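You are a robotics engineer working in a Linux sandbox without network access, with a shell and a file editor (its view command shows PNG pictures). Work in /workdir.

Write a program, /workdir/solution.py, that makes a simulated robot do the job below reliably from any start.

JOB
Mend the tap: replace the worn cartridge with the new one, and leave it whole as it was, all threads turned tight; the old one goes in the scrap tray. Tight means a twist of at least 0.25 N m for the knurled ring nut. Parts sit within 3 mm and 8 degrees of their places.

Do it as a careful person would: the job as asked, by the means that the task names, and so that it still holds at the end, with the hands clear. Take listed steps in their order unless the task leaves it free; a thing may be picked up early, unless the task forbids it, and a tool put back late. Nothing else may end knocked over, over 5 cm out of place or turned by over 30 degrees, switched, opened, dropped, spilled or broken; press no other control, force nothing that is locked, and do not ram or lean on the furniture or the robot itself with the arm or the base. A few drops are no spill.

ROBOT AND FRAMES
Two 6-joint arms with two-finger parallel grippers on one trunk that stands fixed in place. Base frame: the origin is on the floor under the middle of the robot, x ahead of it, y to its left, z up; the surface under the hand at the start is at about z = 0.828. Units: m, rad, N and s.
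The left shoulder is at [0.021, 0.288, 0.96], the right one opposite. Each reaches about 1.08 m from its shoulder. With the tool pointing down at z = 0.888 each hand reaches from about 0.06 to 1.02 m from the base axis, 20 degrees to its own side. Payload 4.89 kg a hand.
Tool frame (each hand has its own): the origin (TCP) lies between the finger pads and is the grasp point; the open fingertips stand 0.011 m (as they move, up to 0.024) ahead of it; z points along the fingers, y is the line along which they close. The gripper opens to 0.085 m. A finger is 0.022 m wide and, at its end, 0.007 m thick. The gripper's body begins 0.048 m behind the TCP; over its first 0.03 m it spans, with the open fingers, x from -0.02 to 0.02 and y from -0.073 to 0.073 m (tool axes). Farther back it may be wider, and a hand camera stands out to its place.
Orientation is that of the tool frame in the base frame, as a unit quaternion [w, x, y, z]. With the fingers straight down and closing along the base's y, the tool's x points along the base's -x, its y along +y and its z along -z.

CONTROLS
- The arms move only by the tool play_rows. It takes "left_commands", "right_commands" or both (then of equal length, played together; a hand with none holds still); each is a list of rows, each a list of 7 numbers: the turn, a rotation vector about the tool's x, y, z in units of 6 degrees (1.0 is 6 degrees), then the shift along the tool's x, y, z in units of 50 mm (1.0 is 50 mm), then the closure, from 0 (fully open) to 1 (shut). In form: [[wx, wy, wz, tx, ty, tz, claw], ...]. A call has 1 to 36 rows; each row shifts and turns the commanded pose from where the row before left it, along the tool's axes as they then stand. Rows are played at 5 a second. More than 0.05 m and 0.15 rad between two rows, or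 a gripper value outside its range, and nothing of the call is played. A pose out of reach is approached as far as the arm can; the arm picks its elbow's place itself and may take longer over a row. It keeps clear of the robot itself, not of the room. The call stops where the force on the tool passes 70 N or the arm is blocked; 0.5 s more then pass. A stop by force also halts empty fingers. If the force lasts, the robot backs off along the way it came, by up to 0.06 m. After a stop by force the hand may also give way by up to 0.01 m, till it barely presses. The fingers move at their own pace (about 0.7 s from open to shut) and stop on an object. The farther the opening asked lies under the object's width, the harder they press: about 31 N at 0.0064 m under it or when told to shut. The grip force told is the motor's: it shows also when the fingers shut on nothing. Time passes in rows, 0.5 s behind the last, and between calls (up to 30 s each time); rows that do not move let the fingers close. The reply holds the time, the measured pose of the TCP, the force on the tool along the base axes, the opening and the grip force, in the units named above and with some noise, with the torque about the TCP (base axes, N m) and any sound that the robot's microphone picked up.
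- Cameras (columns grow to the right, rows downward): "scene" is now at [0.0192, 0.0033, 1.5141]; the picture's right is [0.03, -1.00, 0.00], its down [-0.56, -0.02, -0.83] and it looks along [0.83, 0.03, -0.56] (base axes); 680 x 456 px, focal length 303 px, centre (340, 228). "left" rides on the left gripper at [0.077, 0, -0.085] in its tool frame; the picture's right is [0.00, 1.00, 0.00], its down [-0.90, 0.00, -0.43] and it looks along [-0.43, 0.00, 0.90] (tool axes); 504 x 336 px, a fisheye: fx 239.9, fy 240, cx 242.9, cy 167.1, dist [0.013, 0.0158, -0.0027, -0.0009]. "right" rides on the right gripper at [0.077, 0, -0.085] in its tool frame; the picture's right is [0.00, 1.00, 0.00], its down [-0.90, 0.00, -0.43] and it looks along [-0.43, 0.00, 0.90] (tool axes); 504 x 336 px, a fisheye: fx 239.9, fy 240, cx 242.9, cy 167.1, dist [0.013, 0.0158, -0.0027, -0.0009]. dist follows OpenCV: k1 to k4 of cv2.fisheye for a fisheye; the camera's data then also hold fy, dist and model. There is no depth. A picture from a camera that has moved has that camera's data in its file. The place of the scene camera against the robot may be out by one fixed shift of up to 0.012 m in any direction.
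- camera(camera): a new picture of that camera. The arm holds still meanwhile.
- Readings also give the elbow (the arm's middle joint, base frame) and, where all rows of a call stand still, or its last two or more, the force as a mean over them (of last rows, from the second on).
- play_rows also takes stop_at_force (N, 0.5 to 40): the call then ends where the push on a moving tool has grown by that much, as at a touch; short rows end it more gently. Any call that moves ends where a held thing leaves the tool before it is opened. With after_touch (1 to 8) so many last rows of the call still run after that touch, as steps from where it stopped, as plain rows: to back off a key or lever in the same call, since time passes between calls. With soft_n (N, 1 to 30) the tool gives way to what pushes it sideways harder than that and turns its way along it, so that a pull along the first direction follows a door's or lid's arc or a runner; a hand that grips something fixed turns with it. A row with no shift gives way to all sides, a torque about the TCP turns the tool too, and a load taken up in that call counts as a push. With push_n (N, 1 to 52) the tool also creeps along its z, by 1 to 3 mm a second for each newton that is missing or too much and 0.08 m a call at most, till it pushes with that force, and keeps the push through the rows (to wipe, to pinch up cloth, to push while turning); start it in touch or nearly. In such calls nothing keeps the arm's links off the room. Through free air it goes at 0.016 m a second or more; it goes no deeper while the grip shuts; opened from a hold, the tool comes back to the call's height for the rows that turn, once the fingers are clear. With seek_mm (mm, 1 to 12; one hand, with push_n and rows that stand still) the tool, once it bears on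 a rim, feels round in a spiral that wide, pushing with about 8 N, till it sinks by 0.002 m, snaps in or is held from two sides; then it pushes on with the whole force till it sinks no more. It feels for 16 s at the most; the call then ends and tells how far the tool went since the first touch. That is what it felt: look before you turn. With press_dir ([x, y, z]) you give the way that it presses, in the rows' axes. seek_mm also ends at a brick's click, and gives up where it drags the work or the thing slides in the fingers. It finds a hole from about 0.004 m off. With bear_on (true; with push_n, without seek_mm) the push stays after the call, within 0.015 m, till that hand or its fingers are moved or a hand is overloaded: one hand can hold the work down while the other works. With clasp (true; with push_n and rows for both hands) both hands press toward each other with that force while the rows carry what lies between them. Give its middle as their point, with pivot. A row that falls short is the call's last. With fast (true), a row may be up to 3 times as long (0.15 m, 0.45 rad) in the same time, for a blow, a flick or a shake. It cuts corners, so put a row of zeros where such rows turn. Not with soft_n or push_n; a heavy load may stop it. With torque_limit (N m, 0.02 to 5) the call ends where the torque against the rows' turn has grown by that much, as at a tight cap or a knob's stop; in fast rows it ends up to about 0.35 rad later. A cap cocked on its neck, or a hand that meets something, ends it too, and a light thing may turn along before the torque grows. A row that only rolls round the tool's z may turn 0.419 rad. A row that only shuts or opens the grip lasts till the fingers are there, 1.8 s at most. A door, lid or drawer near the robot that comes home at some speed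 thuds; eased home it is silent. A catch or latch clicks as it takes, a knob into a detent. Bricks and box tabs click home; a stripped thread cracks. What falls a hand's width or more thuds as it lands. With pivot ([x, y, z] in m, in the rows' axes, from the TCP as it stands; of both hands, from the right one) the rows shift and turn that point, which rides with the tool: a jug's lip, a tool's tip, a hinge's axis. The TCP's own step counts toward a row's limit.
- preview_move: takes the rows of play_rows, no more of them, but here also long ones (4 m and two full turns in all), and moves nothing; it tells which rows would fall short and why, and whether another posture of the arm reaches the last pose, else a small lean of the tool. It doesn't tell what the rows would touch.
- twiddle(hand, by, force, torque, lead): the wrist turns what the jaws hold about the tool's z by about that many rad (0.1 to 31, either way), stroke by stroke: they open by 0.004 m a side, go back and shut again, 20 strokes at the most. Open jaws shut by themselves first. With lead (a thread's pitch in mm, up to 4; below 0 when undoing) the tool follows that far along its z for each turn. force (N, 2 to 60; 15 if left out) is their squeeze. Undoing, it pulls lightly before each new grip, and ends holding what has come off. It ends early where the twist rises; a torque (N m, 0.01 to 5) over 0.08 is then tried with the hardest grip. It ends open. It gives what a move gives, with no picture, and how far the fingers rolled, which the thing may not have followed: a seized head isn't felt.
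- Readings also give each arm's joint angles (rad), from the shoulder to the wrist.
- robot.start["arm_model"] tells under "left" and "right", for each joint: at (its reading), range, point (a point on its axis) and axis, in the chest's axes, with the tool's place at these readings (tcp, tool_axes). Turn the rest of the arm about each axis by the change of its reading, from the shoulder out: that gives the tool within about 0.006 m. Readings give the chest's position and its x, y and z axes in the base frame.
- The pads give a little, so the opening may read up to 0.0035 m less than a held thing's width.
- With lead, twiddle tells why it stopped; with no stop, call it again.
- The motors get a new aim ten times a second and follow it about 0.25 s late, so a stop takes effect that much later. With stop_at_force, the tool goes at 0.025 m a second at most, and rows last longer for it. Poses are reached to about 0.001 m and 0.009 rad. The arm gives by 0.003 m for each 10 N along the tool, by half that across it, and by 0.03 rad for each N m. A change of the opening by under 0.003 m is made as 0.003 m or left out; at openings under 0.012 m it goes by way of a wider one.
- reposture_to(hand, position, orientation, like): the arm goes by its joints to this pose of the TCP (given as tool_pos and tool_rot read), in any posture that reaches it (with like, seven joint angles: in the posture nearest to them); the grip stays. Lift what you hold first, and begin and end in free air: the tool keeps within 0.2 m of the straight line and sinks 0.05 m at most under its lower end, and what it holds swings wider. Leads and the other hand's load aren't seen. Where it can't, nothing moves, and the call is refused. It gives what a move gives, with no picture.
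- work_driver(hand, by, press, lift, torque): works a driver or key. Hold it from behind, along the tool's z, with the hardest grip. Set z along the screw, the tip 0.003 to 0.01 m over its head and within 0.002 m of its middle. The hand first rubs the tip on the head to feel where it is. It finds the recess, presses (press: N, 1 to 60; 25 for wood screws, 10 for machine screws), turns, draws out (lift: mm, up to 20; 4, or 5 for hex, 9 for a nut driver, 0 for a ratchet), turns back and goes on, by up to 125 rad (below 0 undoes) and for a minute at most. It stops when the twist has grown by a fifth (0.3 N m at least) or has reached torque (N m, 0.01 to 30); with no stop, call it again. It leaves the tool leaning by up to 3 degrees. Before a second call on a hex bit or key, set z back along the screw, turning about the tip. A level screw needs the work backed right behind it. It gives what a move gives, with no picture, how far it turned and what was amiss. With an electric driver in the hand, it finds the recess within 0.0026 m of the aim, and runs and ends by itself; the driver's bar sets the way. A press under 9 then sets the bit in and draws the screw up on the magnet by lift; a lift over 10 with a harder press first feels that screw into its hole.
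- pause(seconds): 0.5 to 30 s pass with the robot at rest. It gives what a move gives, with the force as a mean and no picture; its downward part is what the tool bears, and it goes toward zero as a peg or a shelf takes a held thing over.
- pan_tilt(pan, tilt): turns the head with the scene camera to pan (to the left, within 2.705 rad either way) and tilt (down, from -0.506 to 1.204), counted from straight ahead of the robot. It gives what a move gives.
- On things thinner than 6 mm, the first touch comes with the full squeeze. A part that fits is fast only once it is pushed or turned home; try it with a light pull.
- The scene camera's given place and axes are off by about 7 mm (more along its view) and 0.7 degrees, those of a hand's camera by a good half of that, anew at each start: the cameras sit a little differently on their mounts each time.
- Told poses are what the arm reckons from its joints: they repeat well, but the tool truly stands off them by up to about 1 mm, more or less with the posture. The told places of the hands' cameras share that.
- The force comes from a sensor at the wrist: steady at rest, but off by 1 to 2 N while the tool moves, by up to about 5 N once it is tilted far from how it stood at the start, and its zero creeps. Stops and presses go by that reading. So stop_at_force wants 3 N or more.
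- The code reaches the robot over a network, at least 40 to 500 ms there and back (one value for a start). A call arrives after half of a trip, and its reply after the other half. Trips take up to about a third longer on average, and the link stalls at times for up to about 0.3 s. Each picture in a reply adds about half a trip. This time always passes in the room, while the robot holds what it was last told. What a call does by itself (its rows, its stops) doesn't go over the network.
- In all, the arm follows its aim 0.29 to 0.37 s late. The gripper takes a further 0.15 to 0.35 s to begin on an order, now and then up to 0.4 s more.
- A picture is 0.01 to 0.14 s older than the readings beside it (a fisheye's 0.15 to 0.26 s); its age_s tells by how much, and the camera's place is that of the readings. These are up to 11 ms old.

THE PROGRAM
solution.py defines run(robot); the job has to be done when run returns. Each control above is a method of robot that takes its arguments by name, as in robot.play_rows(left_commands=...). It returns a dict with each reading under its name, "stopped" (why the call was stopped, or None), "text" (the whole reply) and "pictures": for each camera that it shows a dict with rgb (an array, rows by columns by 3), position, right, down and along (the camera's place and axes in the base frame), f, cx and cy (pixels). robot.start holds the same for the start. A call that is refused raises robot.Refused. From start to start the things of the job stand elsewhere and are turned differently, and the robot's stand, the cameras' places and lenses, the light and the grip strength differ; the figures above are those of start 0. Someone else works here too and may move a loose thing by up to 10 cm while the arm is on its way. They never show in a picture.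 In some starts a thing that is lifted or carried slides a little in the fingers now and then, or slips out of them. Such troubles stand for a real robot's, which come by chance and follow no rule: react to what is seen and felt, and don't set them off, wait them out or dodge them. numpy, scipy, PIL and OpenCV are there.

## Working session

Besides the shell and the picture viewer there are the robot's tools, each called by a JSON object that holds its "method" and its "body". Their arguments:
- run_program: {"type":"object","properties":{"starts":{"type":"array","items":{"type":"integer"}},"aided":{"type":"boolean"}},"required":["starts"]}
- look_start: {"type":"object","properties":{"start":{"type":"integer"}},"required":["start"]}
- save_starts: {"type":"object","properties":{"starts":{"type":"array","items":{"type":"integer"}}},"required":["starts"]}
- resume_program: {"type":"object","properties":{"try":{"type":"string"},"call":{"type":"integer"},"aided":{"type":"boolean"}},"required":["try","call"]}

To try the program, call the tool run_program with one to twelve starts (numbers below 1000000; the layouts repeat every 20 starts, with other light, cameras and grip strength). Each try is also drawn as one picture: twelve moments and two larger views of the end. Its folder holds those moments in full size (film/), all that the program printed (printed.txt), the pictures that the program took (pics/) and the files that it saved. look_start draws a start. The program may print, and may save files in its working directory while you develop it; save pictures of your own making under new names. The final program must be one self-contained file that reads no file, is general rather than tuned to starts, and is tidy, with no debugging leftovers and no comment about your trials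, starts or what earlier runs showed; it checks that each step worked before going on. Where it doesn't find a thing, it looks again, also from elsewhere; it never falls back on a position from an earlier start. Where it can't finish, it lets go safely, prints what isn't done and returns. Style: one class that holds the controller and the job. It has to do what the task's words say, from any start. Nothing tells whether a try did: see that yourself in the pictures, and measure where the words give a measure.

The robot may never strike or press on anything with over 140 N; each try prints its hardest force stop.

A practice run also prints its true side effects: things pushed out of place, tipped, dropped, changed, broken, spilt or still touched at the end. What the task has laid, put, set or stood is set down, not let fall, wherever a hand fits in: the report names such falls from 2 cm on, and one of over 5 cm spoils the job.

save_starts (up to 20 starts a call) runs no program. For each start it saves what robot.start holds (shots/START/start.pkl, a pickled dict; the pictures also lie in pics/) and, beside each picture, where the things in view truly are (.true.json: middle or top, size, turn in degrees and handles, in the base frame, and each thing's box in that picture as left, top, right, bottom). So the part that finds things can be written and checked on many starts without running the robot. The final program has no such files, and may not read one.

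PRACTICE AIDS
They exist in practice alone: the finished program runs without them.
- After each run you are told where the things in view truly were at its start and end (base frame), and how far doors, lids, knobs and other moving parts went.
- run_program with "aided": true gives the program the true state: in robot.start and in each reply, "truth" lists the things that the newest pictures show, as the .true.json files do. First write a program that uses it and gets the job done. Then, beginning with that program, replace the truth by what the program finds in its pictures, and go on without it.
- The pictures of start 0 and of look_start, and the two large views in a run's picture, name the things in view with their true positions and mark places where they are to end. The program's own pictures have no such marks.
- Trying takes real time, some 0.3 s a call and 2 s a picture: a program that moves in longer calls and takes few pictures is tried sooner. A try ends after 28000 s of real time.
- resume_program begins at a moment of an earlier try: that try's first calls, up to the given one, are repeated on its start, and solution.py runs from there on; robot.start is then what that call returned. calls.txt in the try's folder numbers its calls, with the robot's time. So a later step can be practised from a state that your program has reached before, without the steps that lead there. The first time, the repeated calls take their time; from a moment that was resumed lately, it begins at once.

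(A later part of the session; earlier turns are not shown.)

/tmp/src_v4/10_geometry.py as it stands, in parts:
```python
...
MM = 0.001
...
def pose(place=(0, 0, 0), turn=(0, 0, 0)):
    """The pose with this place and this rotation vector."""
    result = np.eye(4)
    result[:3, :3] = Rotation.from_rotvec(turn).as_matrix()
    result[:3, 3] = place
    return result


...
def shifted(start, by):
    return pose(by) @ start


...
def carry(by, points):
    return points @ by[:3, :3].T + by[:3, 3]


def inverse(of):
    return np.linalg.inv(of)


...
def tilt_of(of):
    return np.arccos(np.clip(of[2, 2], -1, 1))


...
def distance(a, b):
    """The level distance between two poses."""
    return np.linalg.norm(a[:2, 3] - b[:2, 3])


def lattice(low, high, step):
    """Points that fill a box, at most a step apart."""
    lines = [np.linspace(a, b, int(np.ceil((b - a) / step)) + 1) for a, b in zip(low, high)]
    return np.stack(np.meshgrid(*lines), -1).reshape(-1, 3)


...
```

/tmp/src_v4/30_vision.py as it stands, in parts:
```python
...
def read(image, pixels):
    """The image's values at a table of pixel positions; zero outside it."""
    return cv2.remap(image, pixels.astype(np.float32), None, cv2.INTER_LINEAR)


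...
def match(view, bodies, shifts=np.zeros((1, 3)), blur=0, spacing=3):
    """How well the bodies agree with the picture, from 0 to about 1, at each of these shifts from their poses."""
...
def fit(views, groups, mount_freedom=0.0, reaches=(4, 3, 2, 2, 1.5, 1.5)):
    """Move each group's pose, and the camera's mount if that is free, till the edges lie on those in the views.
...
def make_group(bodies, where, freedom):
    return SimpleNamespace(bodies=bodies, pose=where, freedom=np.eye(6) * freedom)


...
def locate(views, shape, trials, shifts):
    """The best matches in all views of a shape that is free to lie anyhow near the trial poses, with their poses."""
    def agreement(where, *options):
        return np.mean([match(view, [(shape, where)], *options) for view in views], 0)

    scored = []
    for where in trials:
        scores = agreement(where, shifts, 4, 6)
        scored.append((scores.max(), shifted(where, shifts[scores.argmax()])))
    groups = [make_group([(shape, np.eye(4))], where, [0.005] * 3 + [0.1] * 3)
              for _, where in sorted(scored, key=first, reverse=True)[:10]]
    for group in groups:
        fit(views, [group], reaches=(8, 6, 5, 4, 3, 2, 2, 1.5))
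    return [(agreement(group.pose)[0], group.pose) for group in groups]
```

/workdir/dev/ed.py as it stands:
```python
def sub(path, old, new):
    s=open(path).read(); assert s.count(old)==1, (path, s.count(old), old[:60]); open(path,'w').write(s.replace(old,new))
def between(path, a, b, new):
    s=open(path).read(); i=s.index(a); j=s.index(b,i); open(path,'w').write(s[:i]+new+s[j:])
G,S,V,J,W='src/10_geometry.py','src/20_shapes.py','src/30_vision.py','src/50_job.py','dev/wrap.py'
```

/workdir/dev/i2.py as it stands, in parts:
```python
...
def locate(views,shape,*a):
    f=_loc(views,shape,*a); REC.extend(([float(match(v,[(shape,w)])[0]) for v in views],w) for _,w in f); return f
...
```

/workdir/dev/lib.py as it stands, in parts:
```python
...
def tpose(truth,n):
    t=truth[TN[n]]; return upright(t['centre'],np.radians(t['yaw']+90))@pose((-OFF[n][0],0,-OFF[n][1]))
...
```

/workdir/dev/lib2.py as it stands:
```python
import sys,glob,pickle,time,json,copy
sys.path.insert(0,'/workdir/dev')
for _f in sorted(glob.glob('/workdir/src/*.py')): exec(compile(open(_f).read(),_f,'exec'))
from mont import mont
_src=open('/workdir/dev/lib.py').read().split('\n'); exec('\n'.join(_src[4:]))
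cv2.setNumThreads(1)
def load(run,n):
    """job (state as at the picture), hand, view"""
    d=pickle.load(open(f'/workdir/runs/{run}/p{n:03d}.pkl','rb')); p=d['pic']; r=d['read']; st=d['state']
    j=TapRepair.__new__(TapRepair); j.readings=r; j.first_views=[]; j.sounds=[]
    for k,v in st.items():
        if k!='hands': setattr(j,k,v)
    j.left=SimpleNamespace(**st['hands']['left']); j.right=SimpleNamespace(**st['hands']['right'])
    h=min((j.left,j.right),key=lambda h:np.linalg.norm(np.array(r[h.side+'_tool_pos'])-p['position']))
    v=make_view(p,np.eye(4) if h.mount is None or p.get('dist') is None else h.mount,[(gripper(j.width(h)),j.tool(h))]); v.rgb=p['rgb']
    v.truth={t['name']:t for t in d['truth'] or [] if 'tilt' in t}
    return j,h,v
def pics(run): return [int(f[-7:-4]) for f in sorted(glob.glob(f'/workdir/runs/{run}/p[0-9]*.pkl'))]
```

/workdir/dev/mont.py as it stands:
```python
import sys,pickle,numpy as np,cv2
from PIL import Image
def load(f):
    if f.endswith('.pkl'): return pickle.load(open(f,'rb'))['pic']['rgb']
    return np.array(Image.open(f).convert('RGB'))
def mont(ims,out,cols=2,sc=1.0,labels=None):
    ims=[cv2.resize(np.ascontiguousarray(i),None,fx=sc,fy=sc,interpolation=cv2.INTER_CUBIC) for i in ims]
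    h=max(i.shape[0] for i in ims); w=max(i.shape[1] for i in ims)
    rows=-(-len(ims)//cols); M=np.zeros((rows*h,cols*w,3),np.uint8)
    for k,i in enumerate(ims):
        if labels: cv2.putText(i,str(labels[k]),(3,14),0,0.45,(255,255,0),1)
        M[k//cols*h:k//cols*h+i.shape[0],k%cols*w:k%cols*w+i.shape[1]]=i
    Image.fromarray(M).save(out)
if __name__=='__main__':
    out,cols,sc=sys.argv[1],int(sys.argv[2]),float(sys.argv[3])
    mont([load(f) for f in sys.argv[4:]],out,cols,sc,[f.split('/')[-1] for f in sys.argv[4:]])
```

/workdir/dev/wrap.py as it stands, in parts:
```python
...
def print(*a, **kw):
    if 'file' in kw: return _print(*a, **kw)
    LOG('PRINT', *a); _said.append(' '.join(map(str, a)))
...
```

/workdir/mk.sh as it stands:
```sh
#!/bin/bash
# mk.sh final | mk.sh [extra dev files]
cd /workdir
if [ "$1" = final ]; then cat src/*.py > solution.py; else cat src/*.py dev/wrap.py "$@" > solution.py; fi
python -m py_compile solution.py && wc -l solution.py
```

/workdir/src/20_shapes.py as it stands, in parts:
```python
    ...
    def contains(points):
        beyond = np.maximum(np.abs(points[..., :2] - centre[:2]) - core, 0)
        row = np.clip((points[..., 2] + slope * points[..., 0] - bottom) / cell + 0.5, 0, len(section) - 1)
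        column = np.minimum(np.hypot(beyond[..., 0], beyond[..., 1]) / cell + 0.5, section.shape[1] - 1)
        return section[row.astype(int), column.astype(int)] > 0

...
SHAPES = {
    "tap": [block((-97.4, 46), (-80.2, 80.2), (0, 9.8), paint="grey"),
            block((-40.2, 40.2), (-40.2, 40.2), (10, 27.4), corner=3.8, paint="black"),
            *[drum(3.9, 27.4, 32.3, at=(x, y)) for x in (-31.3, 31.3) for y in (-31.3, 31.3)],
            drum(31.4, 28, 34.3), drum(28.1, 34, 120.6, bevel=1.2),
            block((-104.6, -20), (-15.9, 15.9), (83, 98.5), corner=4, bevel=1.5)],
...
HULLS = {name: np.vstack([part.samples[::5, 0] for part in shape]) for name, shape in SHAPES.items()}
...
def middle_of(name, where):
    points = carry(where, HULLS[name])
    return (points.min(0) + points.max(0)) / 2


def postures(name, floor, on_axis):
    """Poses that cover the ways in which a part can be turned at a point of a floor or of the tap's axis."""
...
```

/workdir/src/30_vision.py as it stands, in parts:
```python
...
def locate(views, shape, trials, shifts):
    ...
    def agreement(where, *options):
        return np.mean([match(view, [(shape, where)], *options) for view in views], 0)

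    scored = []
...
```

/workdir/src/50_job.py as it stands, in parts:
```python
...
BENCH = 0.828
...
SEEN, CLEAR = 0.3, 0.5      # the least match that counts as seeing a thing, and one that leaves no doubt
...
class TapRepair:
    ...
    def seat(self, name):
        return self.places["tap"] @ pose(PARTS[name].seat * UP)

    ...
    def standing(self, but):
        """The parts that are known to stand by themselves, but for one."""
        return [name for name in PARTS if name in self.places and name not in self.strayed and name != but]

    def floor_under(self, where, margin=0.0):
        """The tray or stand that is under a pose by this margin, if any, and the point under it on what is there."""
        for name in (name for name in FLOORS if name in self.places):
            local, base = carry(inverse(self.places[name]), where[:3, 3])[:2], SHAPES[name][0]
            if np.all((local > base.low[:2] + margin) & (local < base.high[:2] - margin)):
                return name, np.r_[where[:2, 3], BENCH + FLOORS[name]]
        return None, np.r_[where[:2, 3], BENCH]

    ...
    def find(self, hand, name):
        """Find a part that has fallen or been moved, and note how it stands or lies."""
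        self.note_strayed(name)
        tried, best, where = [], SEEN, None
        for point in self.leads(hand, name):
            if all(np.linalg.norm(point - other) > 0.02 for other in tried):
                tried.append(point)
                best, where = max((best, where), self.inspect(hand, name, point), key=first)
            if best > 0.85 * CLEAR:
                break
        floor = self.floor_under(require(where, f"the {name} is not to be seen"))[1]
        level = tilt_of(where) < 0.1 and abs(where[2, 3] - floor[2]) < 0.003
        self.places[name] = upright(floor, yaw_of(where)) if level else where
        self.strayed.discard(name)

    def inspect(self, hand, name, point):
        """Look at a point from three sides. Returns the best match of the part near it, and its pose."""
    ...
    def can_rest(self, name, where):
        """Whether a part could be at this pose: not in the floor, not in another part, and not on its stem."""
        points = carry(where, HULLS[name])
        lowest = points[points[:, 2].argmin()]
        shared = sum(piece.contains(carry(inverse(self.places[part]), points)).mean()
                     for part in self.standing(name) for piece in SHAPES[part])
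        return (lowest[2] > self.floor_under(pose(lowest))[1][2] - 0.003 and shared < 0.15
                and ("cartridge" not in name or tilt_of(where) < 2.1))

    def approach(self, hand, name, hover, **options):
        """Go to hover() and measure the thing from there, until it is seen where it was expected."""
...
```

```bash
cd /workdir; export OMP_NUM_THREADS=1 OPENBLAS_NUM_THREADS=1; (timeout 560 python dev/i2.py . 019_start0 019_start11 019_start3 019_start5 021_start20 021_start21 021_start23 021_start26 021_start27 022_start10 022_start4 023_start1 023_start10 023_start4 024_start3 024_start7 024_start8 025_start33 025_start35 > /tmp/o1 2>&1 & timeout 560 python dev/i2.py . 027_start12 027_start32 027_start5 028_start5 028_start7 028_start9 018_start12 017_start13 017_start6 017_start19 017_start10 > /tmp/o2 2>&1; wait); tail -3 /tmp/o1 /tmp/o2
cat > dev/i3.py <<'EOF'
import pickle,glob,numpy as np
R=sum((pickle.load(open(f,'rb')) for f in glob.glob('/tmp/insp_*.pkl')),[])
aggs={'mean':np.mean,'second':lambda s:sorted(s)[-2],'geo':lambda s:np.mean(np.sqrt(np.maximum(s,0)))**2,'cap':lambda s:np.mean(np.minimum(s,sorted(s)[-2]+.1)),'cap0':lambda s:np.mean(np.minimum(s,sorted(s)[-2]))}
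for k,f in aggs.items():
    T=[];F=[]
    for run,n,name,tap,c in R:
        c=[x for x in c if x[2]]
        if not c: continue
        b=max(c,key=lambda x:f(x[0])); (T if b[1]<8 else F).append((round(float(f(b[0])),2),run[1:3]+'_'+run[9:],n,name[:4],int(b[1]),np.round(b[0],2).tolist()))
    print(k,len(T),len(F)); print(' T',*sorted(T)[:5],sep='\n   '); print(' F',*sorted(F)[::-1][:6],sep='\n   ')
EOF
python dev/i3.py
```

```text
mean 57 37
 T
   (0.34, '25_33', 184, 'worn', 3, [0.0, 0.51, 0.51])
   (0.41, '27_5', 181, 'nut', 1, [0.42, 0.32, 0.48])
   (0.42, '28_9', 248, 'worn', 2, [0.38, 0.52, 0.38])
   (0.43, '23_10', 282, 'dome', 7, [0.32, 0.55, 0.42])
   (0.43, '28_7', 248, 'worn', 4, [0.38, 0.52, 0.4])
 F
   (0.41, '21_23', 293, 'leve', 47, [0.19, 0.46, 0.57])
   (0.37, '23_1', 106, 'leve', 40, [0.54, 0.06, 0.5])
   (0.37, '19_0', 62, 'leve', 194, [0.53, 0.12, 0.45])
   (0.36, '23_10', 111, 'leve', 102, [0.44, 0.17, 0.46])
   (0.34, '28_7', 278, 'worn', 310, [0.63, 0.05])
   (0.33, '28_9', 314, 'worn', 293, [0.61, 0.05])
second 56 38
 T
   (0.4, '28_7', 248, 'worn', 2, [0.4, 0.43, 0.34])
   (0.41, '25_33', 204, 'worn', 3, [0.4, 0.55, 0.41])
   (0.42, '27_5', 181, 'nut', 1, [0.42, 0.32, 0.48])
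   (0.42, '28_9', 248, 'worn', 2, [0.42, 0.45, 0.28])
   (0.43, '28_5', 220, 'worn', 1, [0.43, 0.55, 0.42])
 F
   (0.58, '19_11', 228, 'dome', 9, [0.58, 0.6, 0.26])
   (0.5, '23_1', 106, 'leve', 40, [0.54, 0.06, 0.5])
   (0.46, '21_23', 293, 'leve', 47, [0.19, 0.46, 0.57])
   (0.45, '19_0', 62, 'leve', 194, [0.53, 0.12, 0.45])
   (0.44, '23_10', 111, 'leve', 102, [0.44, 0.17, 0.46])
   (0.4, '19_3', 103, 'leve', 1139, [0.4, 0.4, 0.02])
geo 57 37
 T
   (0.23, '25_33', 184, 'worn', 3, [0.0, 0.51, 0.51])
   (0.41, '27_5', 181, 'nut', 1, [0.42, 0.32, 0.48])
   (0.42, '28_9', 248, 'worn', 2, [0.38, 0.52, 0.38])
   (0.43, '23_10', 282, 'dome', 7, [0.32, 0.55, 0.42])
   (0.43, '28_7', 248, 'worn', 4, [0.38, 0.52, 0.4])
 F
   (0.39, '21_23', 293, 'leve', 47, [0.19, 0.46, 0.57])
   (0.34, '23_10', 111, 'leve', 103, [0.43, 0.21, 0.41])
   (0.34, '19_0', 62, 'leve', 194, [0.53, 0.12, 0.45])
   (0.32, '23_1', 106, 'leve', 40, [0.54, 0.06, 0.5])
   (0.32, '19_11', 181, 'dome', 133, [0.27, 0.39, 0.31])
   (0.31, '28_9', 314, 'worn', 303, [0.47, 0.18])
cap 57 37
 T
   (0.34, '25_33', 184, 'worn', 3, [0.0, 0.51, 0.51])
   (0.41, '27_5', 181, 'nut', 1, [0.42, 0.32, 0.48])
   (0.41, '28_9', 248, 'worn', 2, [0.38, 0.52, 0.38])
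   (0.42, '28_7', 248, 'worn', 4, [0.38, 0.52, 0.4])
   (0.43, '23_10', 282, 'dome', 1, [0.32, 0.44, 0.51])
 F
   (0.41, '21_23', 293, 'leve', 47, [0.19, 0.46, 0.57])
   (0.37, '23_1', 106, 'leve', 40, [0.54, 0.06, 0.5])
   (0.37, '19_0', 62, 'leve', 194, [0.53, 0.12, 0.45])
   (0.36, '23_10', 111, 'leve', 102, [0.44, 0.17, 0.46])
   (0.32, '19_11', 181, 'dome', 133, [0.27, 0.39, 0.31])
   (0.3, '19_5', 543, 'dome', 1078, [0.33, 0.22, 0.36])
cap0 57 37
 T
   (0.34, '25_33', 184, 'worn', 3, [0.0, 0.51, 0.51])
   (0.38, '28_9', 248, 'worn', 0, [0.39, 0.47, 0.36])
   (0.39, '27_5', 181, 'nut', 1, [0.39, 0.39, 0.43])
   (0.39, '28_7', 248, 'worn', 4, [0.38, 0.52, 0.4])
   (0.4, '23_10', 282, 'dome', 1, [0.32, 0.44, 0.51])
 F
   (0.38, '21_23', 293, 'leve', 64, [0.21, 0.49, 0.46])
   (0.36, '23_1', 106, 'leve', 40, [0.54, 0.06, 0.5])
   (0.35, '23_10', 111, 'leve', 102, [0.44, 0.17, 0.46])
   (0.34, '19_0', 62, 'leve', 194, [0.53, 0.12, 0.45])
   (0.3, '19_11', 181, 'dome', 133, [0.27, 0.39, 0.31])
   (0.29, '19_5', 543, 'dome', 1078, [0.33, 0.22, 0.36])tail: option used in invalid context -- 3
```

```bash
cd /workdir; export OMP_NUM_THREADS=1 OPENBLAS_NUM_THREADS=1; cat > /tmp/e.py <<'EOF'
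exec(open('dev/ed.py').read())
sub(V, '''        return np.mean([match(view, [(shape, where)], *options) for view in views], 0)
''', '''        scores = np.sort([match(view, [(shape, where)], *options) for view in views], 0)
        return np.minimum(scores, scores[-2] + 0.1).mean(0)     # one view alone counts for little
''')
EOF
python /tmp/e.py; (timeout 560 python dev/i1.py . 019_start0 019_start11 019_start3 019_start5 021_start20 021_start21 021_start23 021_start26 021_start27 022_start10 022_start4 023_start1 023_start10 023_start4 024_start3 024_start7 024_start8 025_start33 025_start35 > /tmp/o1 2>&1 & timeout 560 python dev/i1.py . 027_start12 027_start32 027_start5 028_start5 028_start7 028_start9 018_start12 017_start13 017_start6 017_start19 017_start10 > /tmp/o2 2>&1; wait); cat /tmp/o1 /tmp/o2 > /tmp/o; grep -c TRUE /tmp/o; grep false /tmp/o | grep -E ' tap |new 0.[3-9]'; echo; grep TRUE /tmp/o | grep -E 'new 0.([0-3]|4[0-5])'
```

```text
54
019_start0 62 lever     old 0.36 new 0.31 false e189 tilt 140/0 3 15s
019_start11 181 dome     old 0.34 new 0.32 false e137 tilt 42/155 3 6s
019_start3 54 lever tap old 0.23 new 0.25 false e1331 tilt 32/176 3 2s
019_start3 77 lever     old 0.33 new 0.33 false e1185 tilt 118/176 3 13s
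019_start3 103 lever     old 0.35 new 0.30 false e1164 tilt 113/176 3 14s
019_start5 543 dome     old 0.30 new 0.30 false e1079 tilt 31/90 3 6s
019_start5 559 dome     old 0.34 new 0.32 false e1068 tilt 47/90 3 6s
021_start23 293 lever     old 0.58 new 0.40 false e68 tilt 124/0 3 15s
022_start4 110 lever     old 0.67 new 0.32 false e56 tilt 177/176 3 16s
023_start10 111 lever     old 0.35 new 0.36 false e102 tilt 90/90 3 15s

023_start10 282 dome     old 0.43 new 0.43 TRUE  e1 tilt 178/180 3 6s
025_start33 184 worn cartridge     old 0.34 new 0.34 TRUE  e3 tilt 92/91 3 7s
025_start33 204 worn cartridge     old 0.46 new 0.43 TRUE  e3 tilt 91/91 3 9s
027_start12 182 nut tap old 0.44 new 0.44 TRUE  e1 tilt 1/0 3 1s
027_start5 181 nut tap old 0.41 new 0.41 TRUE  e1 tilt 1/0 3 1s
028_start7 248 worn cartridge tap old 0.41 new 0.42 TRUE  e3 tilt 0/0 3 2s
028_start9 248 worn cartridge tap old 0.37 new 0.41 TRUE  e3 tilt 0/0 3 2s
```

```bash
cd /workdir; export OMP_NUM_THREADS=1 OPENBLAS_NUM_THREADS=1; wc -l /tmp/o1 /tmp/o2; awk '{o=0;n=0; for(i=1;i<=NF;i++){if($i=="old")o=$(i+1); if($i=="new" && $(i+1)!="cartridge")n=$(i+1)}; if(o>0.4 && n<o-0.05) print}' /tmp/o; grep -B12 -E '^293 .*inspect' runs/021_start23/log.txt | cut -c1-160; python - <<'EOF'
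import pickle,glob,numpy as np
R=sum((pickle.load(open(f,'rb')) for f in glob.glob('/tmp/insp_*.pkl')),[])
for run,n,name,tap,c in R:
    if (run,n) in (('021_start23',293),('022_start4',110)):
        print(run,n); [print('  ',np.round(a,2),round(b),ok) for a,b,ok in c]
EOF
```

```text
  52 /tmp/o1
  45 /tmp/o2
  97 total
021_start23 293 lever     old 0.58 new 0.40 false e68 tilt 124/0 3 15s
021_start27 234 nut     old 0.71 new 0.13 false e14 tilt 20/0 3 7s
022_start4 110 lever     old 0.67 new 0.32 false e56 tilt 177/176 3 16s
025_start35 234 nut     old 0.73 new 0.10 false e51 tilt 41/0 3 9s
027_start5 200 nut     old 0.58 new 0.00 false e334 tilt 0/0 3 7s
027_start5 223 nut     old 0.56 new 0.06 false e283 tilt 26/0 3 6s
027_start5 266 nut     old 0.59 new 0.00 false e334 tilt 0/0 3 7s
027_start5 289 nut     old 0.63 new 0.00 false e311 tilt 0/0 3 6s
027_start5 312 nut     old 0.62 new 0.00 false e312 tilt 0/0 3 6s
027_start5 355 nut     old 0.54 new 0.00 false e334 tilt 0/0 3 7s
027_start5 378 nut     old 0.57 new 0.06 false e321 tilt 27/0 3 6s
027_start5 401 nut     old 0.64 new 0.11 false e314 tilt 38/0 3 6s
027_start5 424 nut     old 0.58 new 0.11 false e309 tilt 27/0 3 6s
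277 t594   > offer left lever
277 t594    > pick_up left lever
277 t594     > find left lever
279 t597       . l 3 at [ 673.7  459.7 1052.5] F [-0.1 -0.2 -0.5] Tz 0.0 w85.2  
280 t600       . l 12 at [ 641.8  489.8 1051.6] F [-0.4  0.  -0.1] Tz 0.04 w85.2  
281 t601       . l 3 at [640.9 488.5 942.4] F [-0.5  0.   0.6] Tz 0.05 w85.2  
284 t604       . l 3 at [ 641.6  488.1 1052.4] F [-1.   0.1  0. ] Tz 0.05 w85.2  
285 t608       . l 16 at [ 615.   445.8 1052.3] F [-0.2  0.2 -0.2] Tz -0.04 w85.2  
286 t610       . l 3 at [614.7 445.6 942.3] F [0.  0.2 0.4] Tz -0.04 w85.2  
289 t613       . l 3 at [ 615.1  446.  1052. ] F [-0.6  0.6  0. ] Tz -0.08 w85.2  
290 t617       . l 15 at [ 666.   444.4 1051.4] F [-0.4 -0.6  0.1] Tz -0.02 w85.2  
291 t618       . l 3 at [666.5 444.8 942.5] F [-0.4 -0.8  0.2] Tz -0.01 w85.2  
293 t619      = inspect left lever at [640.6 459.6 847. ] q0.58 err [-0.5  0.  -0.1] yaw -0.0 tilt 3.7/0 cpu15
021_start23 293
   [0.19 0.46 0.57] 47 True
   [0.19 0.43 0.55] 47 True
   [0.08 0.54 0.45] 47 True
   [0.61 0.52 0.59] 0 False
   [0.21 0.49 0.46] 64 True
   [0.22 0.42 0.28] 30 True
   [0.14 0.33 0.59] 79 True
   [0.24 0.41 0.48] 47 True
   [0.09 0.41 0.39] 36 True
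   [0.17 0.51 0.45] 74 True
   [0.19 0.37 0.5 ] 37 True
   [0.26 0.42 0.47] 29 True
   [0.62 0.52 0.59] 0 False
   [0.21 0.3  0.54] 37 True
   [0.24 0.28 0.51] 25 True
   [0.53 0.54 0.6 ] 1 False
   [0.18 0.23 0.28] 23 True
   [0.28 0.3  0.4 ] 7 False
   [0.17 0.21 0.36] 21 True
   [0.3  0.33 0.6 ] 5 False
022_start4 110
   [0.32 0.26 0.3 ] 55 False
   [0.22 0.31 0.49] 29 True
   [0.21 0.27 0.34] 49 True
   [0.25 0.29 0.33] 58 False
   [0.22 0.35 0.33] 52 True
   [0.26 0.29 0.28] 55 True
   [0.21 0.38 0.34] 56 True
   [0.25 0.34 0.25] 65 True
   [0.21 0.31 0.38] 43 True
   [0.35 0.21 0.25] 50 True
   [0.65 0.75 0.61] 2 True
   [0.64 0.75 0.61] 2 True
   [0.43 0.29 0.48] 10 True
   [0.59 0.56 0.59] 2 True
   [ 0.5  -0.    0.39] 25 True
   [0.67 0.58 0.54] 2 True
   [0.51 0.03 0.42] 29 True
   [0.38 0.35 0.53] 10 True
   [0.45 0.06 0.48] 27 True
   [0.3  0.34 0.54] 19 True
```

```bash
cd /workdir; export OMP_NUM_THREADS=1 OPENBLAS_NUM_THREADS=1; cat > /tmp/t.py <<'EOF'
exec(open('/workdir/dev/lib2.py').read())
for run,n,name in (('021_start23',293,'lever'),('021_start27',234,'nut'),('025_start35',234,'nut')):
    j,h,v=load(run,n); w=tpose(v.truth,name); print(run,j.stack,j.strayed,{k:np.round(p[:3,3],3) for k,p in j.places.items()},w[:3,3],j.can_rest(name,w))
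    pts=carry(w,HULLS[name]); print([(part,piece.contains(carry(inverse(j.places[part]),pts)).mean()) for part in j.standing(name) for piece in SHAPES[part]], j.floor_under(w))
EOF
python /tmp/t.py; grep -B14 -E '^234 .*inspect' runs/025_start35/log.txt | cut -c1-160
```

```text
021_start23 ['new cartridge', 'nut', 'dome'] {'lever'} {'tap': array([0.62, 0.12, 0.83]), 'parts tray': array([0.61, 0.39, 0.83]), 'scrap tray': array([ 0.66, -0.12,  0.83]), 'lever': array([0.67, 0.46, 0.89]), 'worn cartridge': array([ 0.66, -0.12,  0.83])} [0.69 0.46 0.83] True
[('worn cartridge', np.float64(0.0)), ('worn cartridge', np.float64(0.0)), ('worn cartridge', np.float64(0.0)), ('worn cartridge', np.float64(0.0))] ('parts tray', array([0.69, 0.46, 0.83]))
021_start27 ['new cartridge'] {'nut'} {'tap': array([ 0.6 , -0.03,  0.83]), 'parts tray': array([0.51, 0.28, 0.83]), 'scrap tray': array([ 0.52, -0.23,  0.83]), 'lever': array([0.52, 0.34, 0.83]), 'dome': array([0.46, 0.25, 0.83]), 'nut': array([0.56, 0.26, 0.83]), 'worn cartridge': array([ 0.52, -0.23,  0.83])} [0.51 0.2  0.83] True
[('lever', np.float64(0.0)), ('lever', np.float64(0.0)), ('lever', np.float64(0.0)), ('lever', np.float64(0.0)), ('dome', np.float64(0.0)), ('worn cartridge', np.float64(0.0)), ('worn cartridge', np.float64(0.0)), ('worn cartridge', np.float64(0.0)), ('worn cartridge', np.float64(0.0))] ('parts tray', array([0.51, 0.2 , 0.83]))
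025_start35 ['new cartridge'] {'nut'} {'tap': array([0.57, 0.03, 0.83]), 'parts tray': array([0.58, 0.34, 0.83]), 'scrap tray': array([ 0.55, -0.19,  0.83]), 'lever': array([0.64, 0.4 , 0.83]), 'dome': array([0.63, 0.32, 0.83]), 'nut': array([0.52, 0.33, 0.83]), 'worn cartridge': array([ 0.55, -0.19,  0.83])} [0.52 0.26 0.83] True
[('lever', np.float64(0.0)), ('lever', np.float64(0.0)), ('lever', np.float64(0.0)), ('lever', np.float64(0.0)), ('dome', np.float64(0.0)), ('worn cartridge', np.float64(0.0)), ('worn cartridge', np.float64(0.0)), ('worn cartridge', np.float64(0.0)), ('worn cartridge', np.float64(0.0))] ('parts tray', array([0.52, 0.26, 0.83]))
218 t409  . l 2 stop_a=18 at [523.8 327.8 914.6] F [-0.1 -0.3 -0.4] Tz 0.0 w15.9  
218 t409  > screw_on
218 t409   > offer left nut
218 t409    > pick_up left nut
218 t409     > find left nut
220 t412       . l 4 at [ 523.3  327.7 1051.4] F [-0.3 -0.4 -0.4] Tz 0.0 w85.3  
221 t415       . l 12 at [ 524.4  358.  1052.4] F [-0.4 -0.5  0.7] Tz -0.01 w85.3  
222 t416       . l 3 at [525.1 358.  942.5] F [ 0.  -0.5  1.2] Tz -0.03 w85.3  
225 t419       . l 3 at [ 524.8  357.9 1052.3] F [-0.2 -0.1  0.6] Tz -0.02 w85.3  
226 t423       . l 16 at [ 498.9  313.1 1051.8] F [-0.2  0.   0. ] Tz 0.01 w85.3  
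227 t424       . l 3 at [497.3 314.2 943. ] F [-0.1 -0.3  0.3] Tz 0.03 w85.3  
230 t427       . l 3 at [ 497.7  314.3 1051.7] F [ 0.  -0.5 -0.1] Tz 0.0 w85.3  
231 t430       . l 15 at [ 549.3  313.1 1052. ] F [-0.7  0.  -1.1] Tz 0.01 w85.3  
232 t432       . l 3 at [549.9 312.4 942.3] F [-0.5 -0.5 -1.2] Tz 0.0 w85.3  
234 t433      = inspect left nut at [524. 328. 847.] q0.73 err [-0.9 -1.8 -0.1] yaw -74.8 tilt 0.3/0 cpu9
```

```bash
cd /workdir; export OMP_NUM_THREADS=1 OPENBLAS_NUM_THREADS=1; cat > /tmp/e.py <<'EOF'
exec(open('dev/ed.py').read())
between(V, '    def agreement(where', '\n# ---' if '\n# ---' in open(V).read()[open(V).read().index('def agreement'):] else '    return [(agreement', '''    def matches(where, *options):
        return np.sort([match(view, [(shape, where)], *options) for view in views], 0)

    scored = []
    for where in trials:
        scores = matches(where, shifts, 4, 6).mean(0)
        scored.append((scores.max(), shifted(where, shifts[scores.argmax()])))
    results = []
    for _, where in sorted(scored, key=first, reverse=True)[:10]:
        group = make_group([(shape, np.eye(4))], where, [0.005] * 3 + [0.1] * 3)
        fit(views, [group], reaches=(8, 6, 5, 4, 3, 2, 2, 1.5))
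        scores = matches(group.pose)
        results.append((np.minimum(scores, scores[-2] + 0.1).mean(), group.pose))   # one view alone counts for little
''')
sub(V, '    return [(agreement(group.pose)[0], group.pose) for group in groups]', '    return results')
sub(J, '[1][2] - 0.003 and shared', '[1][2] - 0.006 and shared')
sub(J, 'abs(where[2, 3] - floor[2]) < 0.003', 'abs(where[2, 3] - floor[2]) < 0.005')
EOF
python /tmp/e.py; tail -18 src/30_vision.py; (timeout 570 python dev/i1.py . 019_start0 019_start11 019_start3 019_start5 021_start20 021_start21 021_start23 021_start26 021_start27 022_start10 022_start4 023_start1 023_start10 023_start4 024_start3 024_start7 024_start8 025_start33 025_start35 > /tmp/o1 2>&1 & timeout 570 python dev/i1.py . 027_start12 027_start32 027_start5 028_start5 028_start7 028_start9 018_start12 017_start13 017_start6 017_start19 017_start10 > /tmp/o2 2>&1; wait); cat /tmp/o1 /tmp/o2 > /tmp/o; wc -l < /tmp/o; grep -c TRUE /tmp/o; grep false /tmp/o | grep -E ' tap |new 0.[3-9]'; echo; grep TRUE /tmp/o | grep -E 'new 0.([0-3]|4[0-5])'
```

```text
def locate(views, shape, trials, shifts):
    """The best matches in all views of a shape that is free to lie anyhow near the trial poses, with their poses."""
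    def matches(where, *options):
        return np.sort([match(view, [(shape, where)], *options) for view in views], 0)

    scored = []
    for where in trials:
        scores = matches(where, shifts, 4, 6).mean(0)
        scored.append((scores.max(), shifted(where, shifts[scores.argmax()])))
    results = []
    for _, where in sorted(scored, key=first, reverse=True)[:10]:
        group = make_group([(shape, np.eye(4))], where, [0.005] * 3 + [0.1] * 3)
        fit(views, [group], reaches=(8, 6, 5, 4, 3, 2, 2, 1.5))
        scores = matches(group.pose)
        results.append((np.minimum(scores, scores[-2] + 0.1).mean(), group.pose))   # one view alone counts for little
    return results
97
55
019_start0 62 lever     old 0.36 new 0.37 false e191 tilt 125/0 3 11s
019_start11 181 dome     old 0.34 new 0.32 false e137 tilt 42/155 3 6s
019_start3 54 lever tap old 0.23 new 0.20 false e1330 tilt 18/176 3 2s
019_start3 77 lever     old 0.33 new 0.30 false e1168 tilt 59/176 3 13s
019_start3 103 lever     old 0.35 new 0.30 false e1164 tilt 113/176 3 15s
019_start5 543 dome     old 0.30 new 0.30 false e1079 tilt 31/90 3 7s
019_start5 559 dome     old 0.34 new 0.30 false e1068 tilt 46/90 3 6s
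022_start4 110 lever     old 0.67 new 0.32 false e31 tilt 178/176 3 16s
023_start1 106 lever     old 0.37 new 0.34 false e35 tilt 25/176 3 15s
023_start10 111 lever     old 0.35 new 0.38 false e101 tilt 102/90 3 16s
025_start35 234 nut     old 0.73 new 0.33 false e8 tilt 160/0 3 8s

023_start10 282 dome     old 0.43 new 0.43 TRUE  e1 tilt 178/180 3 7s
025_start33 184 worn cartridge     old 0.34 new 0.34 TRUE  e3 tilt 92/91 3 7s
025_start33 204 worn cartridge     old 0.46 new 0.44 TRUE  e3 tilt 91/91 3 9s
027_start12 182 nut tap old 0.44 new 0.44 TRUE  e1 tilt 1/0 3 1s
027_start5 181 nut tap old 0.41 new 0.41 TRUE  e1 tilt 1/0 3 1s
028_start7 248 worn cartridge tap old 0.41 new 0.42 TRUE  e4 tilt 0/0 3 2s
028_start9 248 worn cartridge tap old 0.37 new 0.41 TRUE  e3 tilt 0/0 3 2s
```

```bash
cd /workdir; export OMP_NUM_THREADS=1 OPENBLAS_NUM_THREADS=1; cat > /tmp/e.py <<'EOF'
exec(open('dev/ed.py').read())
between(J, '        on_tap, results = point[2]', '    def can_rest(', '''        on_tap, results = point[2] > BENCH + 0.09, [(0, pose(point))]
        radius, height = (0.018, 0.054) if on_tap else (0.042, 0.018)
        shifts = lattice((-radius, -radius, 0), (radius, radius, height), 0.006)
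        for _ in range(3):
            floor = self.seat(name)[:3, 3] if on_tap else self.floor_under(pose(point))[1]
            found = locate(views, SHAPES[name], postures(name, floor, on_tap), shifts)
            point = middle_of(name, max(found, key=first)[1])
            results += [(score, where) for score, where in found if self.can_rest(name, where)]
            if on_tap or not 0.5 * SEEN < max(found, key=first)[0] < CLEAR:
                break
        return max(results, key=first)

''')
EOF
python /tmp/e.py;  (timeout 570 python dev/i1.py . 019_start0 019_start3 019_start5 021_start20 021_start21 021_start23 021_start26 021_start27 022_start10 022_start4 023_start1 023_start10 023_start4 025_start35 > /tmp/o1 2>&1 & timeout 570 python dev/i1.py . 019_start11 024_start3 024_start7 024_start8 025_start33 027_start12 027_start32 028_start5 028_start7 028_start9 018_start12 017_start13 017_start6 017_start19 017_start10 > /tmp/o2 2>&1; wait); cat /tmp/o1 /tmp/o2 > /tmp/o; wc -l < /tmp/o; grep -c TRUE /tmp/o; grep false /tmp/o | grep -E ' tap |new 0.[3-9]|old 0.[4-9]'; echo; grep TRUE /tmp/o | grep -E 'new 0.([0-3]|4[0-5])|e[4-7] '
```

```text
84
54
019_start0 62 lever     old 0.36 new 0.37 false e191 tilt 125/0 3 29s
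019_start3 54 lever tap old 0.23 new 0.20 false e1330 tilt 18/176 3 2s
019_start3 77 lever     old 0.33 new 0.31 false e1155 tilt 125/176 3 23s
019_start3 103 lever     old 0.35 new 0.31 false e1169 tilt 72/176 3 24s
019_start5 202 dome     old 0.23 new 0.32 false e137 tilt 67/180 3 11s
019_start5 543 dome     old 0.30 new 0.30 false e1081 tilt 38/90 3 11s
019_start5 559 dome     old 0.34 new 0.33 false e1068 tilt 47/90 3 10s
021_start27 234 nut     old 0.71 new 0.10 false e49 tilt 24/0 3 5s
023_start1 407 nut     old 0.76 new 0.11 false e47 tilt 133/0 3 5s
023_start10 111 lever     old 0.35 new 0.40 false e100 tilt 102/90 3 25s
023_start4 110 lever     old 0.51 new 0.39 false e79 tilt 140/90 3 26s
025_start35 234 nut     old 0.73 new 0.12 false e41 tilt 36/0 3 5s
019_start11 181 dome     old 0.34 new 0.32 false e136 tilt 39/155 3 12s

023_start10 282 dome     old 0.43 new 0.43 TRUE  e1 tilt 178/180 3 12s
024_start7 100 new cartridge     old 0.58 new 0.57 TRUE  e4 tilt 90/90 3 6s
025_start33 184 worn cartridge     old 0.34 new 0.34 TRUE  e3 tilt 92/91 3 12s
027_start12 182 nut tap old 0.44 new 0.44 TRUE  e1 tilt 1/0 3 1s
028_start7 248 worn cartridge tap old 0.41 new 0.42 TRUE  e4 tilt 0/0 3 2s
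028_start9 248 worn cartridge tap old 0.37 new 0.41 TRUE  e3 tilt 0/0 3 2s
```

```bash
cd /workdir; export OMP_NUM_THREADS=1 OPENBLAS_NUM_THREADS=1; cat > /tmp/e.py <<'EOF'
exec(open('dev/ed.py').read())
sub(J, 'if on_tap or not 0.5 * SEEN < max(found, key=first)[0] < CLEAR:', 'if on_tap or max(results, key=first)[0] > CLEAR:')
EOF
python /tmp/e.py;  (timeout 570 python dev/i1.py . 021_start23 021_start27 022_start4 023_start1 025_start35 > /tmp/o1 2>&1 & timeout 570 python dev/i1.py . 023_start10 023_start4 019_start0 025_start33 > /tmp/o2 2>&1; wait); cat /tmp/o1 /tmp/o2; grep -E '= inspect' runs/023_start4/log.txt runs/023_start1/log.txt runs/023_start10/log.txt runs/019_start0/log.txt | cut -c1-150
```

```text
021_start23 293 lever     old 0.58 new 0.57 TRUE  e0 tilt 4/0 3 10s
021_start27 234 nut     old 0.71 new 0.71 TRUE  e1 tilt 1/0 3 11s
022_start4 110 lever     old 0.67 new 0.68 TRUE  e2 tilt 175/176 3 30s
023_start1 106 lever     old 0.37 new 0.68 TRUE  e1 tilt 178/176 3 21s
023_start1 126 lever     old 0.63 new 0.63 TRUE  e2 tilt 175/176 3 11s
023_start1 249 dome     old 0.52 new 0.52 TRUE  e1 tilt 179/180 3 4s
023_start1 407 nut     old 0.76 new 0.76 TRUE  e1 tilt 1/0 3 11s
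025_start35 234 nut     old 0.73 new 0.74 TRUE  e2 tilt 0/0 3 10s
023_start10 111 lever     old 0.35 new 0.40 false e100 tilt 102/90 3 28s
023_start10 131 lever     old 0.57 new 0.57 TRUE  e1 tilt 91/90 3 10s
023_start10 282 dome     old 0.43 new 0.43 TRUE  e1 tilt 178/180 3 12s
023_start10 327 dome     old 0.46 new 0.46 TRUE  e1 tilt 178/180 3 13s
023_start4 110 lever     old 0.51 new 0.39 false e79 tilt 140/90 3 30s
023_start4 236 dome     old 0.56 new 0.56 TRUE  e1 tilt 178/180 3 4s
019_start0 62 lever     old 0.36 new 0.37 false e191 tilt 125/0 3 29s
025_start33 184 worn cartridge     old 0.34 new 0.34 TRUE  e3 tilt 92/91 3 14s
025_start33 204 worn cartridge     old 0.46 new 0.46 TRUE  e3 tilt 91/91 3 17s
025_start33 240 worn cartridge     old 0.48 new 0.48 TRUE  e2 tilt 91/90 3 18s
runs/023_start4/log.txt:110 t205    = inspect left lever at [593.2 327.  847. ] q0.51 err [ 2.4 -3.2  3.7] yaw -24.2 tilt 92.1/90 cpu17
runs/023_start4/log.txt:236 t457    = inspect left dome at [604.6 336.3 847. ] q0.56 err [0.5 0.  0.6] yaw 115.0 tilt 178.2/180 cpu7
runs/023_start1/log.txt:106 t226    = inspect left lever at [717.4 346.4 847. ] q0.37 err [ 4.7 27.3 29.6] yaw 43.0 tilt 41.0/176 cpu17
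runs/023_start1/log.txt:126 t280    = inspect left lever at [691.  345.2 848. ] q0.63 err [-0.3  1.1  1.6] yaw -0.5 tilt 175.4/176 cpu17
runs/023_start1/log.txt:249 t560    = inspect left dome at [689.5 308.6 847. ] q0.52 err [-0.3 -0.2  0.7] yaw -12.1 tilt 179.2/180 cpu7
runs/023_start1/log.txt:407 t933    = inspect left nut at [749.4 326.9 847. ] q0.76 err [0.  0.5 0.1] yaw -109.2 tilt 0.9/0 cpu9
runs/023_start10/log.txt:111 t236    = inspect left lever at [592.9 231.2 847. ] q0.35 err [102.4  -2.3   0.2] yaw -12.6 tilt 89.9/90 cpu16
runs/023_start10/log.txt:131 t289    = inspect left lever at [562.9 312.6 848. ] q0.57 err [ 0.4 -0.2  0.6] yaw 8.6 tilt 90.9/90 cpu17
runs/023_start10/log.txt:282 t628    = inspect left dome at [538.2 217.9 847. ] q0.43 err [-0.2  1.3  0.3] yaw -122.7 tilt 178.1/180 cpu8
runs/023_start10/log.txt:327 t731    = inspect left dome at [608.4 206.4 847. ] q0.46 err [0.4 0.5 0.7] yaw 113.5 tilt 177.8/180 cpu7
runs/019_start0/log.txt: 62 t137    = inspect left lever at [605.3 170.4 847. ] q0.36 err [-121.4 -153.     2.3] yaw -166.8 tilt 121.3/0 cpu14
```

```bash
cd /workdir; export OMP_NUM_THREADS=1 OPENBLAS_NUM_THREADS=1; cat > /tmp/t.py <<'EOF'
exec(open('/workdir/dev/lib2.py').read())
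import re
for run in ['027_start12','027_start32','028_start5','028_start7','028_start9']:
    P=pics(run)
    for l in open(f'/workdir/runs/{run}/log.txt'):
        m=re.match(r'\s*(\d+) t.*= inspect (left|right) (.*) at \[(.*?)\] q(-?[\d.]+)',l)
        if not m: continue
        n=int(m[1]); there=m[3]; point=np.array(m[4].split(),float)*MM
        if point[2]<.92: continue
        out=[]
        for name,stack in {'dome':[('lever',['worn cartridge','nut','dome'])],'nut':[('dome',['worn cartridge','nut'])],'worn cartridge':[('nut',['worn cartridge'])]}[there]:
            L=[load(run,k) for k in P if n-9<k<=n]; j,h,_=L[-1]; q=[x[2] for x in L]; j.stack=stack
            j.travel=j.set_opening=lambda *a:None; j.choose=lambda *a:(1 if q else None); j.look=lambda h:q.pop(0)
            s,w=j.inspect(h,name,middle_of(name,j.seat(name))); out.append('%s %.2f'%(name,s))
        print(run,n,there,m[5],'| absent:',*out,flush=True)
EOF
python /tmp/t.py
```

```text
027_start12 109 dome 0.64 | absent: lever 0.18
027_start12 182 nut 0.44 | absent: dome 0.48
027_start12 244 worn cartridge 0.52 | absent: nut 0.25
027_start32 112 dome 0.63 | absent: lever 0.20
027_start32 190 nut 0.48 | absent: dome 0.48
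027_start32 249 worn cartridge 0.55 | absent: nut 0.31
028_start5 110 dome 0.67 | absent: lever 0.19
028_start5 183 nut 0.52 | absent: dome 0.41
028_start5 220 worn cartridge 0.46 | absent: nut 0.24
028_start7 109 dome 0.65 | absent: lever 0.18
028_start7 185 nut 0.54 | absent: dome 0.42
028_start7 248 worn cartridge 0.41 | absent: nut 0.27
028_start9 109 dome 0.72 | absent: lever 0.23
028_start9 185 nut 0.58 | absent: dome 0.51
028_start9 248 worn cartridge 0.37 | absent: nut 0.29
028_start9 340 worn cartridge 0.47 | absent: nut 0.26
```

```bash
cd /workdir; export OMP_NUM_THREADS=1 OPENBLAS_NUM_THREADS=1; sed -i "s/out.append('%s %.2f'%(name,s))/out.append('%s %.2f dz %.1f tilt %.0f'%(name,s,(w[2,3]-j.seat(name)[2,3])\/MM,np.degrees(tilt_of(w))))/" /tmp/t.py; cp /tmp/t.py dev/i4.py; cat > /tmp/e.py <<'EOF'
exec(open('dev/ed.py').read())
between(J, '    def can_rest(', '    def approach(', '''    def can_rest(self, name, where):
        """Whether a part could be at this pose: not sunk in the floor, the tap or another part, nor on its stem."""
        points = carry(where, HULLS[name])
        lowest = points[points[:, 2].argmin()]
        on_tap = distance(where, self.places["tap"]) < 0.02
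        floor = self.seat(name)[2, 3] if on_tap else self.floor_under(pose(lowest))[1][2] - 0.002
        shared = sum(piece.contains(carry(inverse(self.places[part]), points)).mean()
                     for part in self.standing(name) for piece in SHAPES[part])
        return lowest[2] > floor - 0.004 and shared < 0.15 and ("cartridge" not in name or tilt_of(where) < 2.1)

''')
EOF
python dev/i4.py | grep ' nut 0.[0-9]* |'; python /tmp/e.py; python dev/i4.py
```

```text
027_start12 182 nut 0.44 | absent: dome 0.48 dz -3.9 tilt 0
027_start32 190 nut 0.48 | absent: dome 0.48 dz -3.6 tilt 1
028_start5 183 nut 0.52 | absent: dome 0.41 dz -3.7 tilt 19
028_start7 185 nut 0.54 | absent: dome 0.42 dz -4.1 tilt 20
028_start9 185 nut 0.58 | absent: dome 0.51 dz -4.2 tilt 1
027_start12 109 dome 0.64 | absent: lever 0.18 dz 18.2 tilt 28
027_start12 182 nut 0.44 | absent: dome 0.48 dz -3.9 tilt 0
027_start12 244 worn cartridge 0.52 | absent: nut 0.00 dz 8.0 tilt 0
027_start32 112 dome 0.63 | absent: lever 0.20 dz 13.3 tilt 37
027_start32 190 nut 0.48 | absent: dome 0.48 dz -3.6 tilt 1
027_start32 249 worn cartridge 0.55 | absent: nut 0.00 dz 8.0 tilt 0
028_start5 110 dome 0.67 | absent: lever 0.19 dz 32.8 tilt 29
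028_start5 183 nut 0.52 | absent: dome 0.38 dz -0.5 tilt 5
028_start5 220 worn cartridge 0.46 | absent: nut 0.00 dz 8.0 tilt 0
028_start7 109 dome 0.65 | absent: lever 0.18 dz 25.5 tilt 7
028_start7 185 nut 0.54 | absent: dome 0.00 dz 16.1 tilt 0
028_start7 248 worn cartridge 0.41 | absent: nut 0.00 dz 8.0 tilt 0
028_start9 109 dome 0.72 | absent: lever 0.23 dz 16.8 tilt 20
028_start9 185 nut 0.58 | absent: dome 0.38 dz -0.4 tilt 4
028_start9 248 worn cartridge 0.37 | absent: nut 0.00 dz 8.0 tilt 0
028_start9 340 worn cartridge 0.47 | absent: nut 0.00 dz 8.0 tilt 0
```

```bash
cd /workdir; cp -r src /tmp/src_v5; sed -i "s/^SEED = .*/SEED = 3; LAY = ('lever', 'dome', 'nut', 'new cartridge'); TIMES = 1/" dev/lay.py; ./mk.sh dev/lay.py
```

```text
1550 solution.py
```

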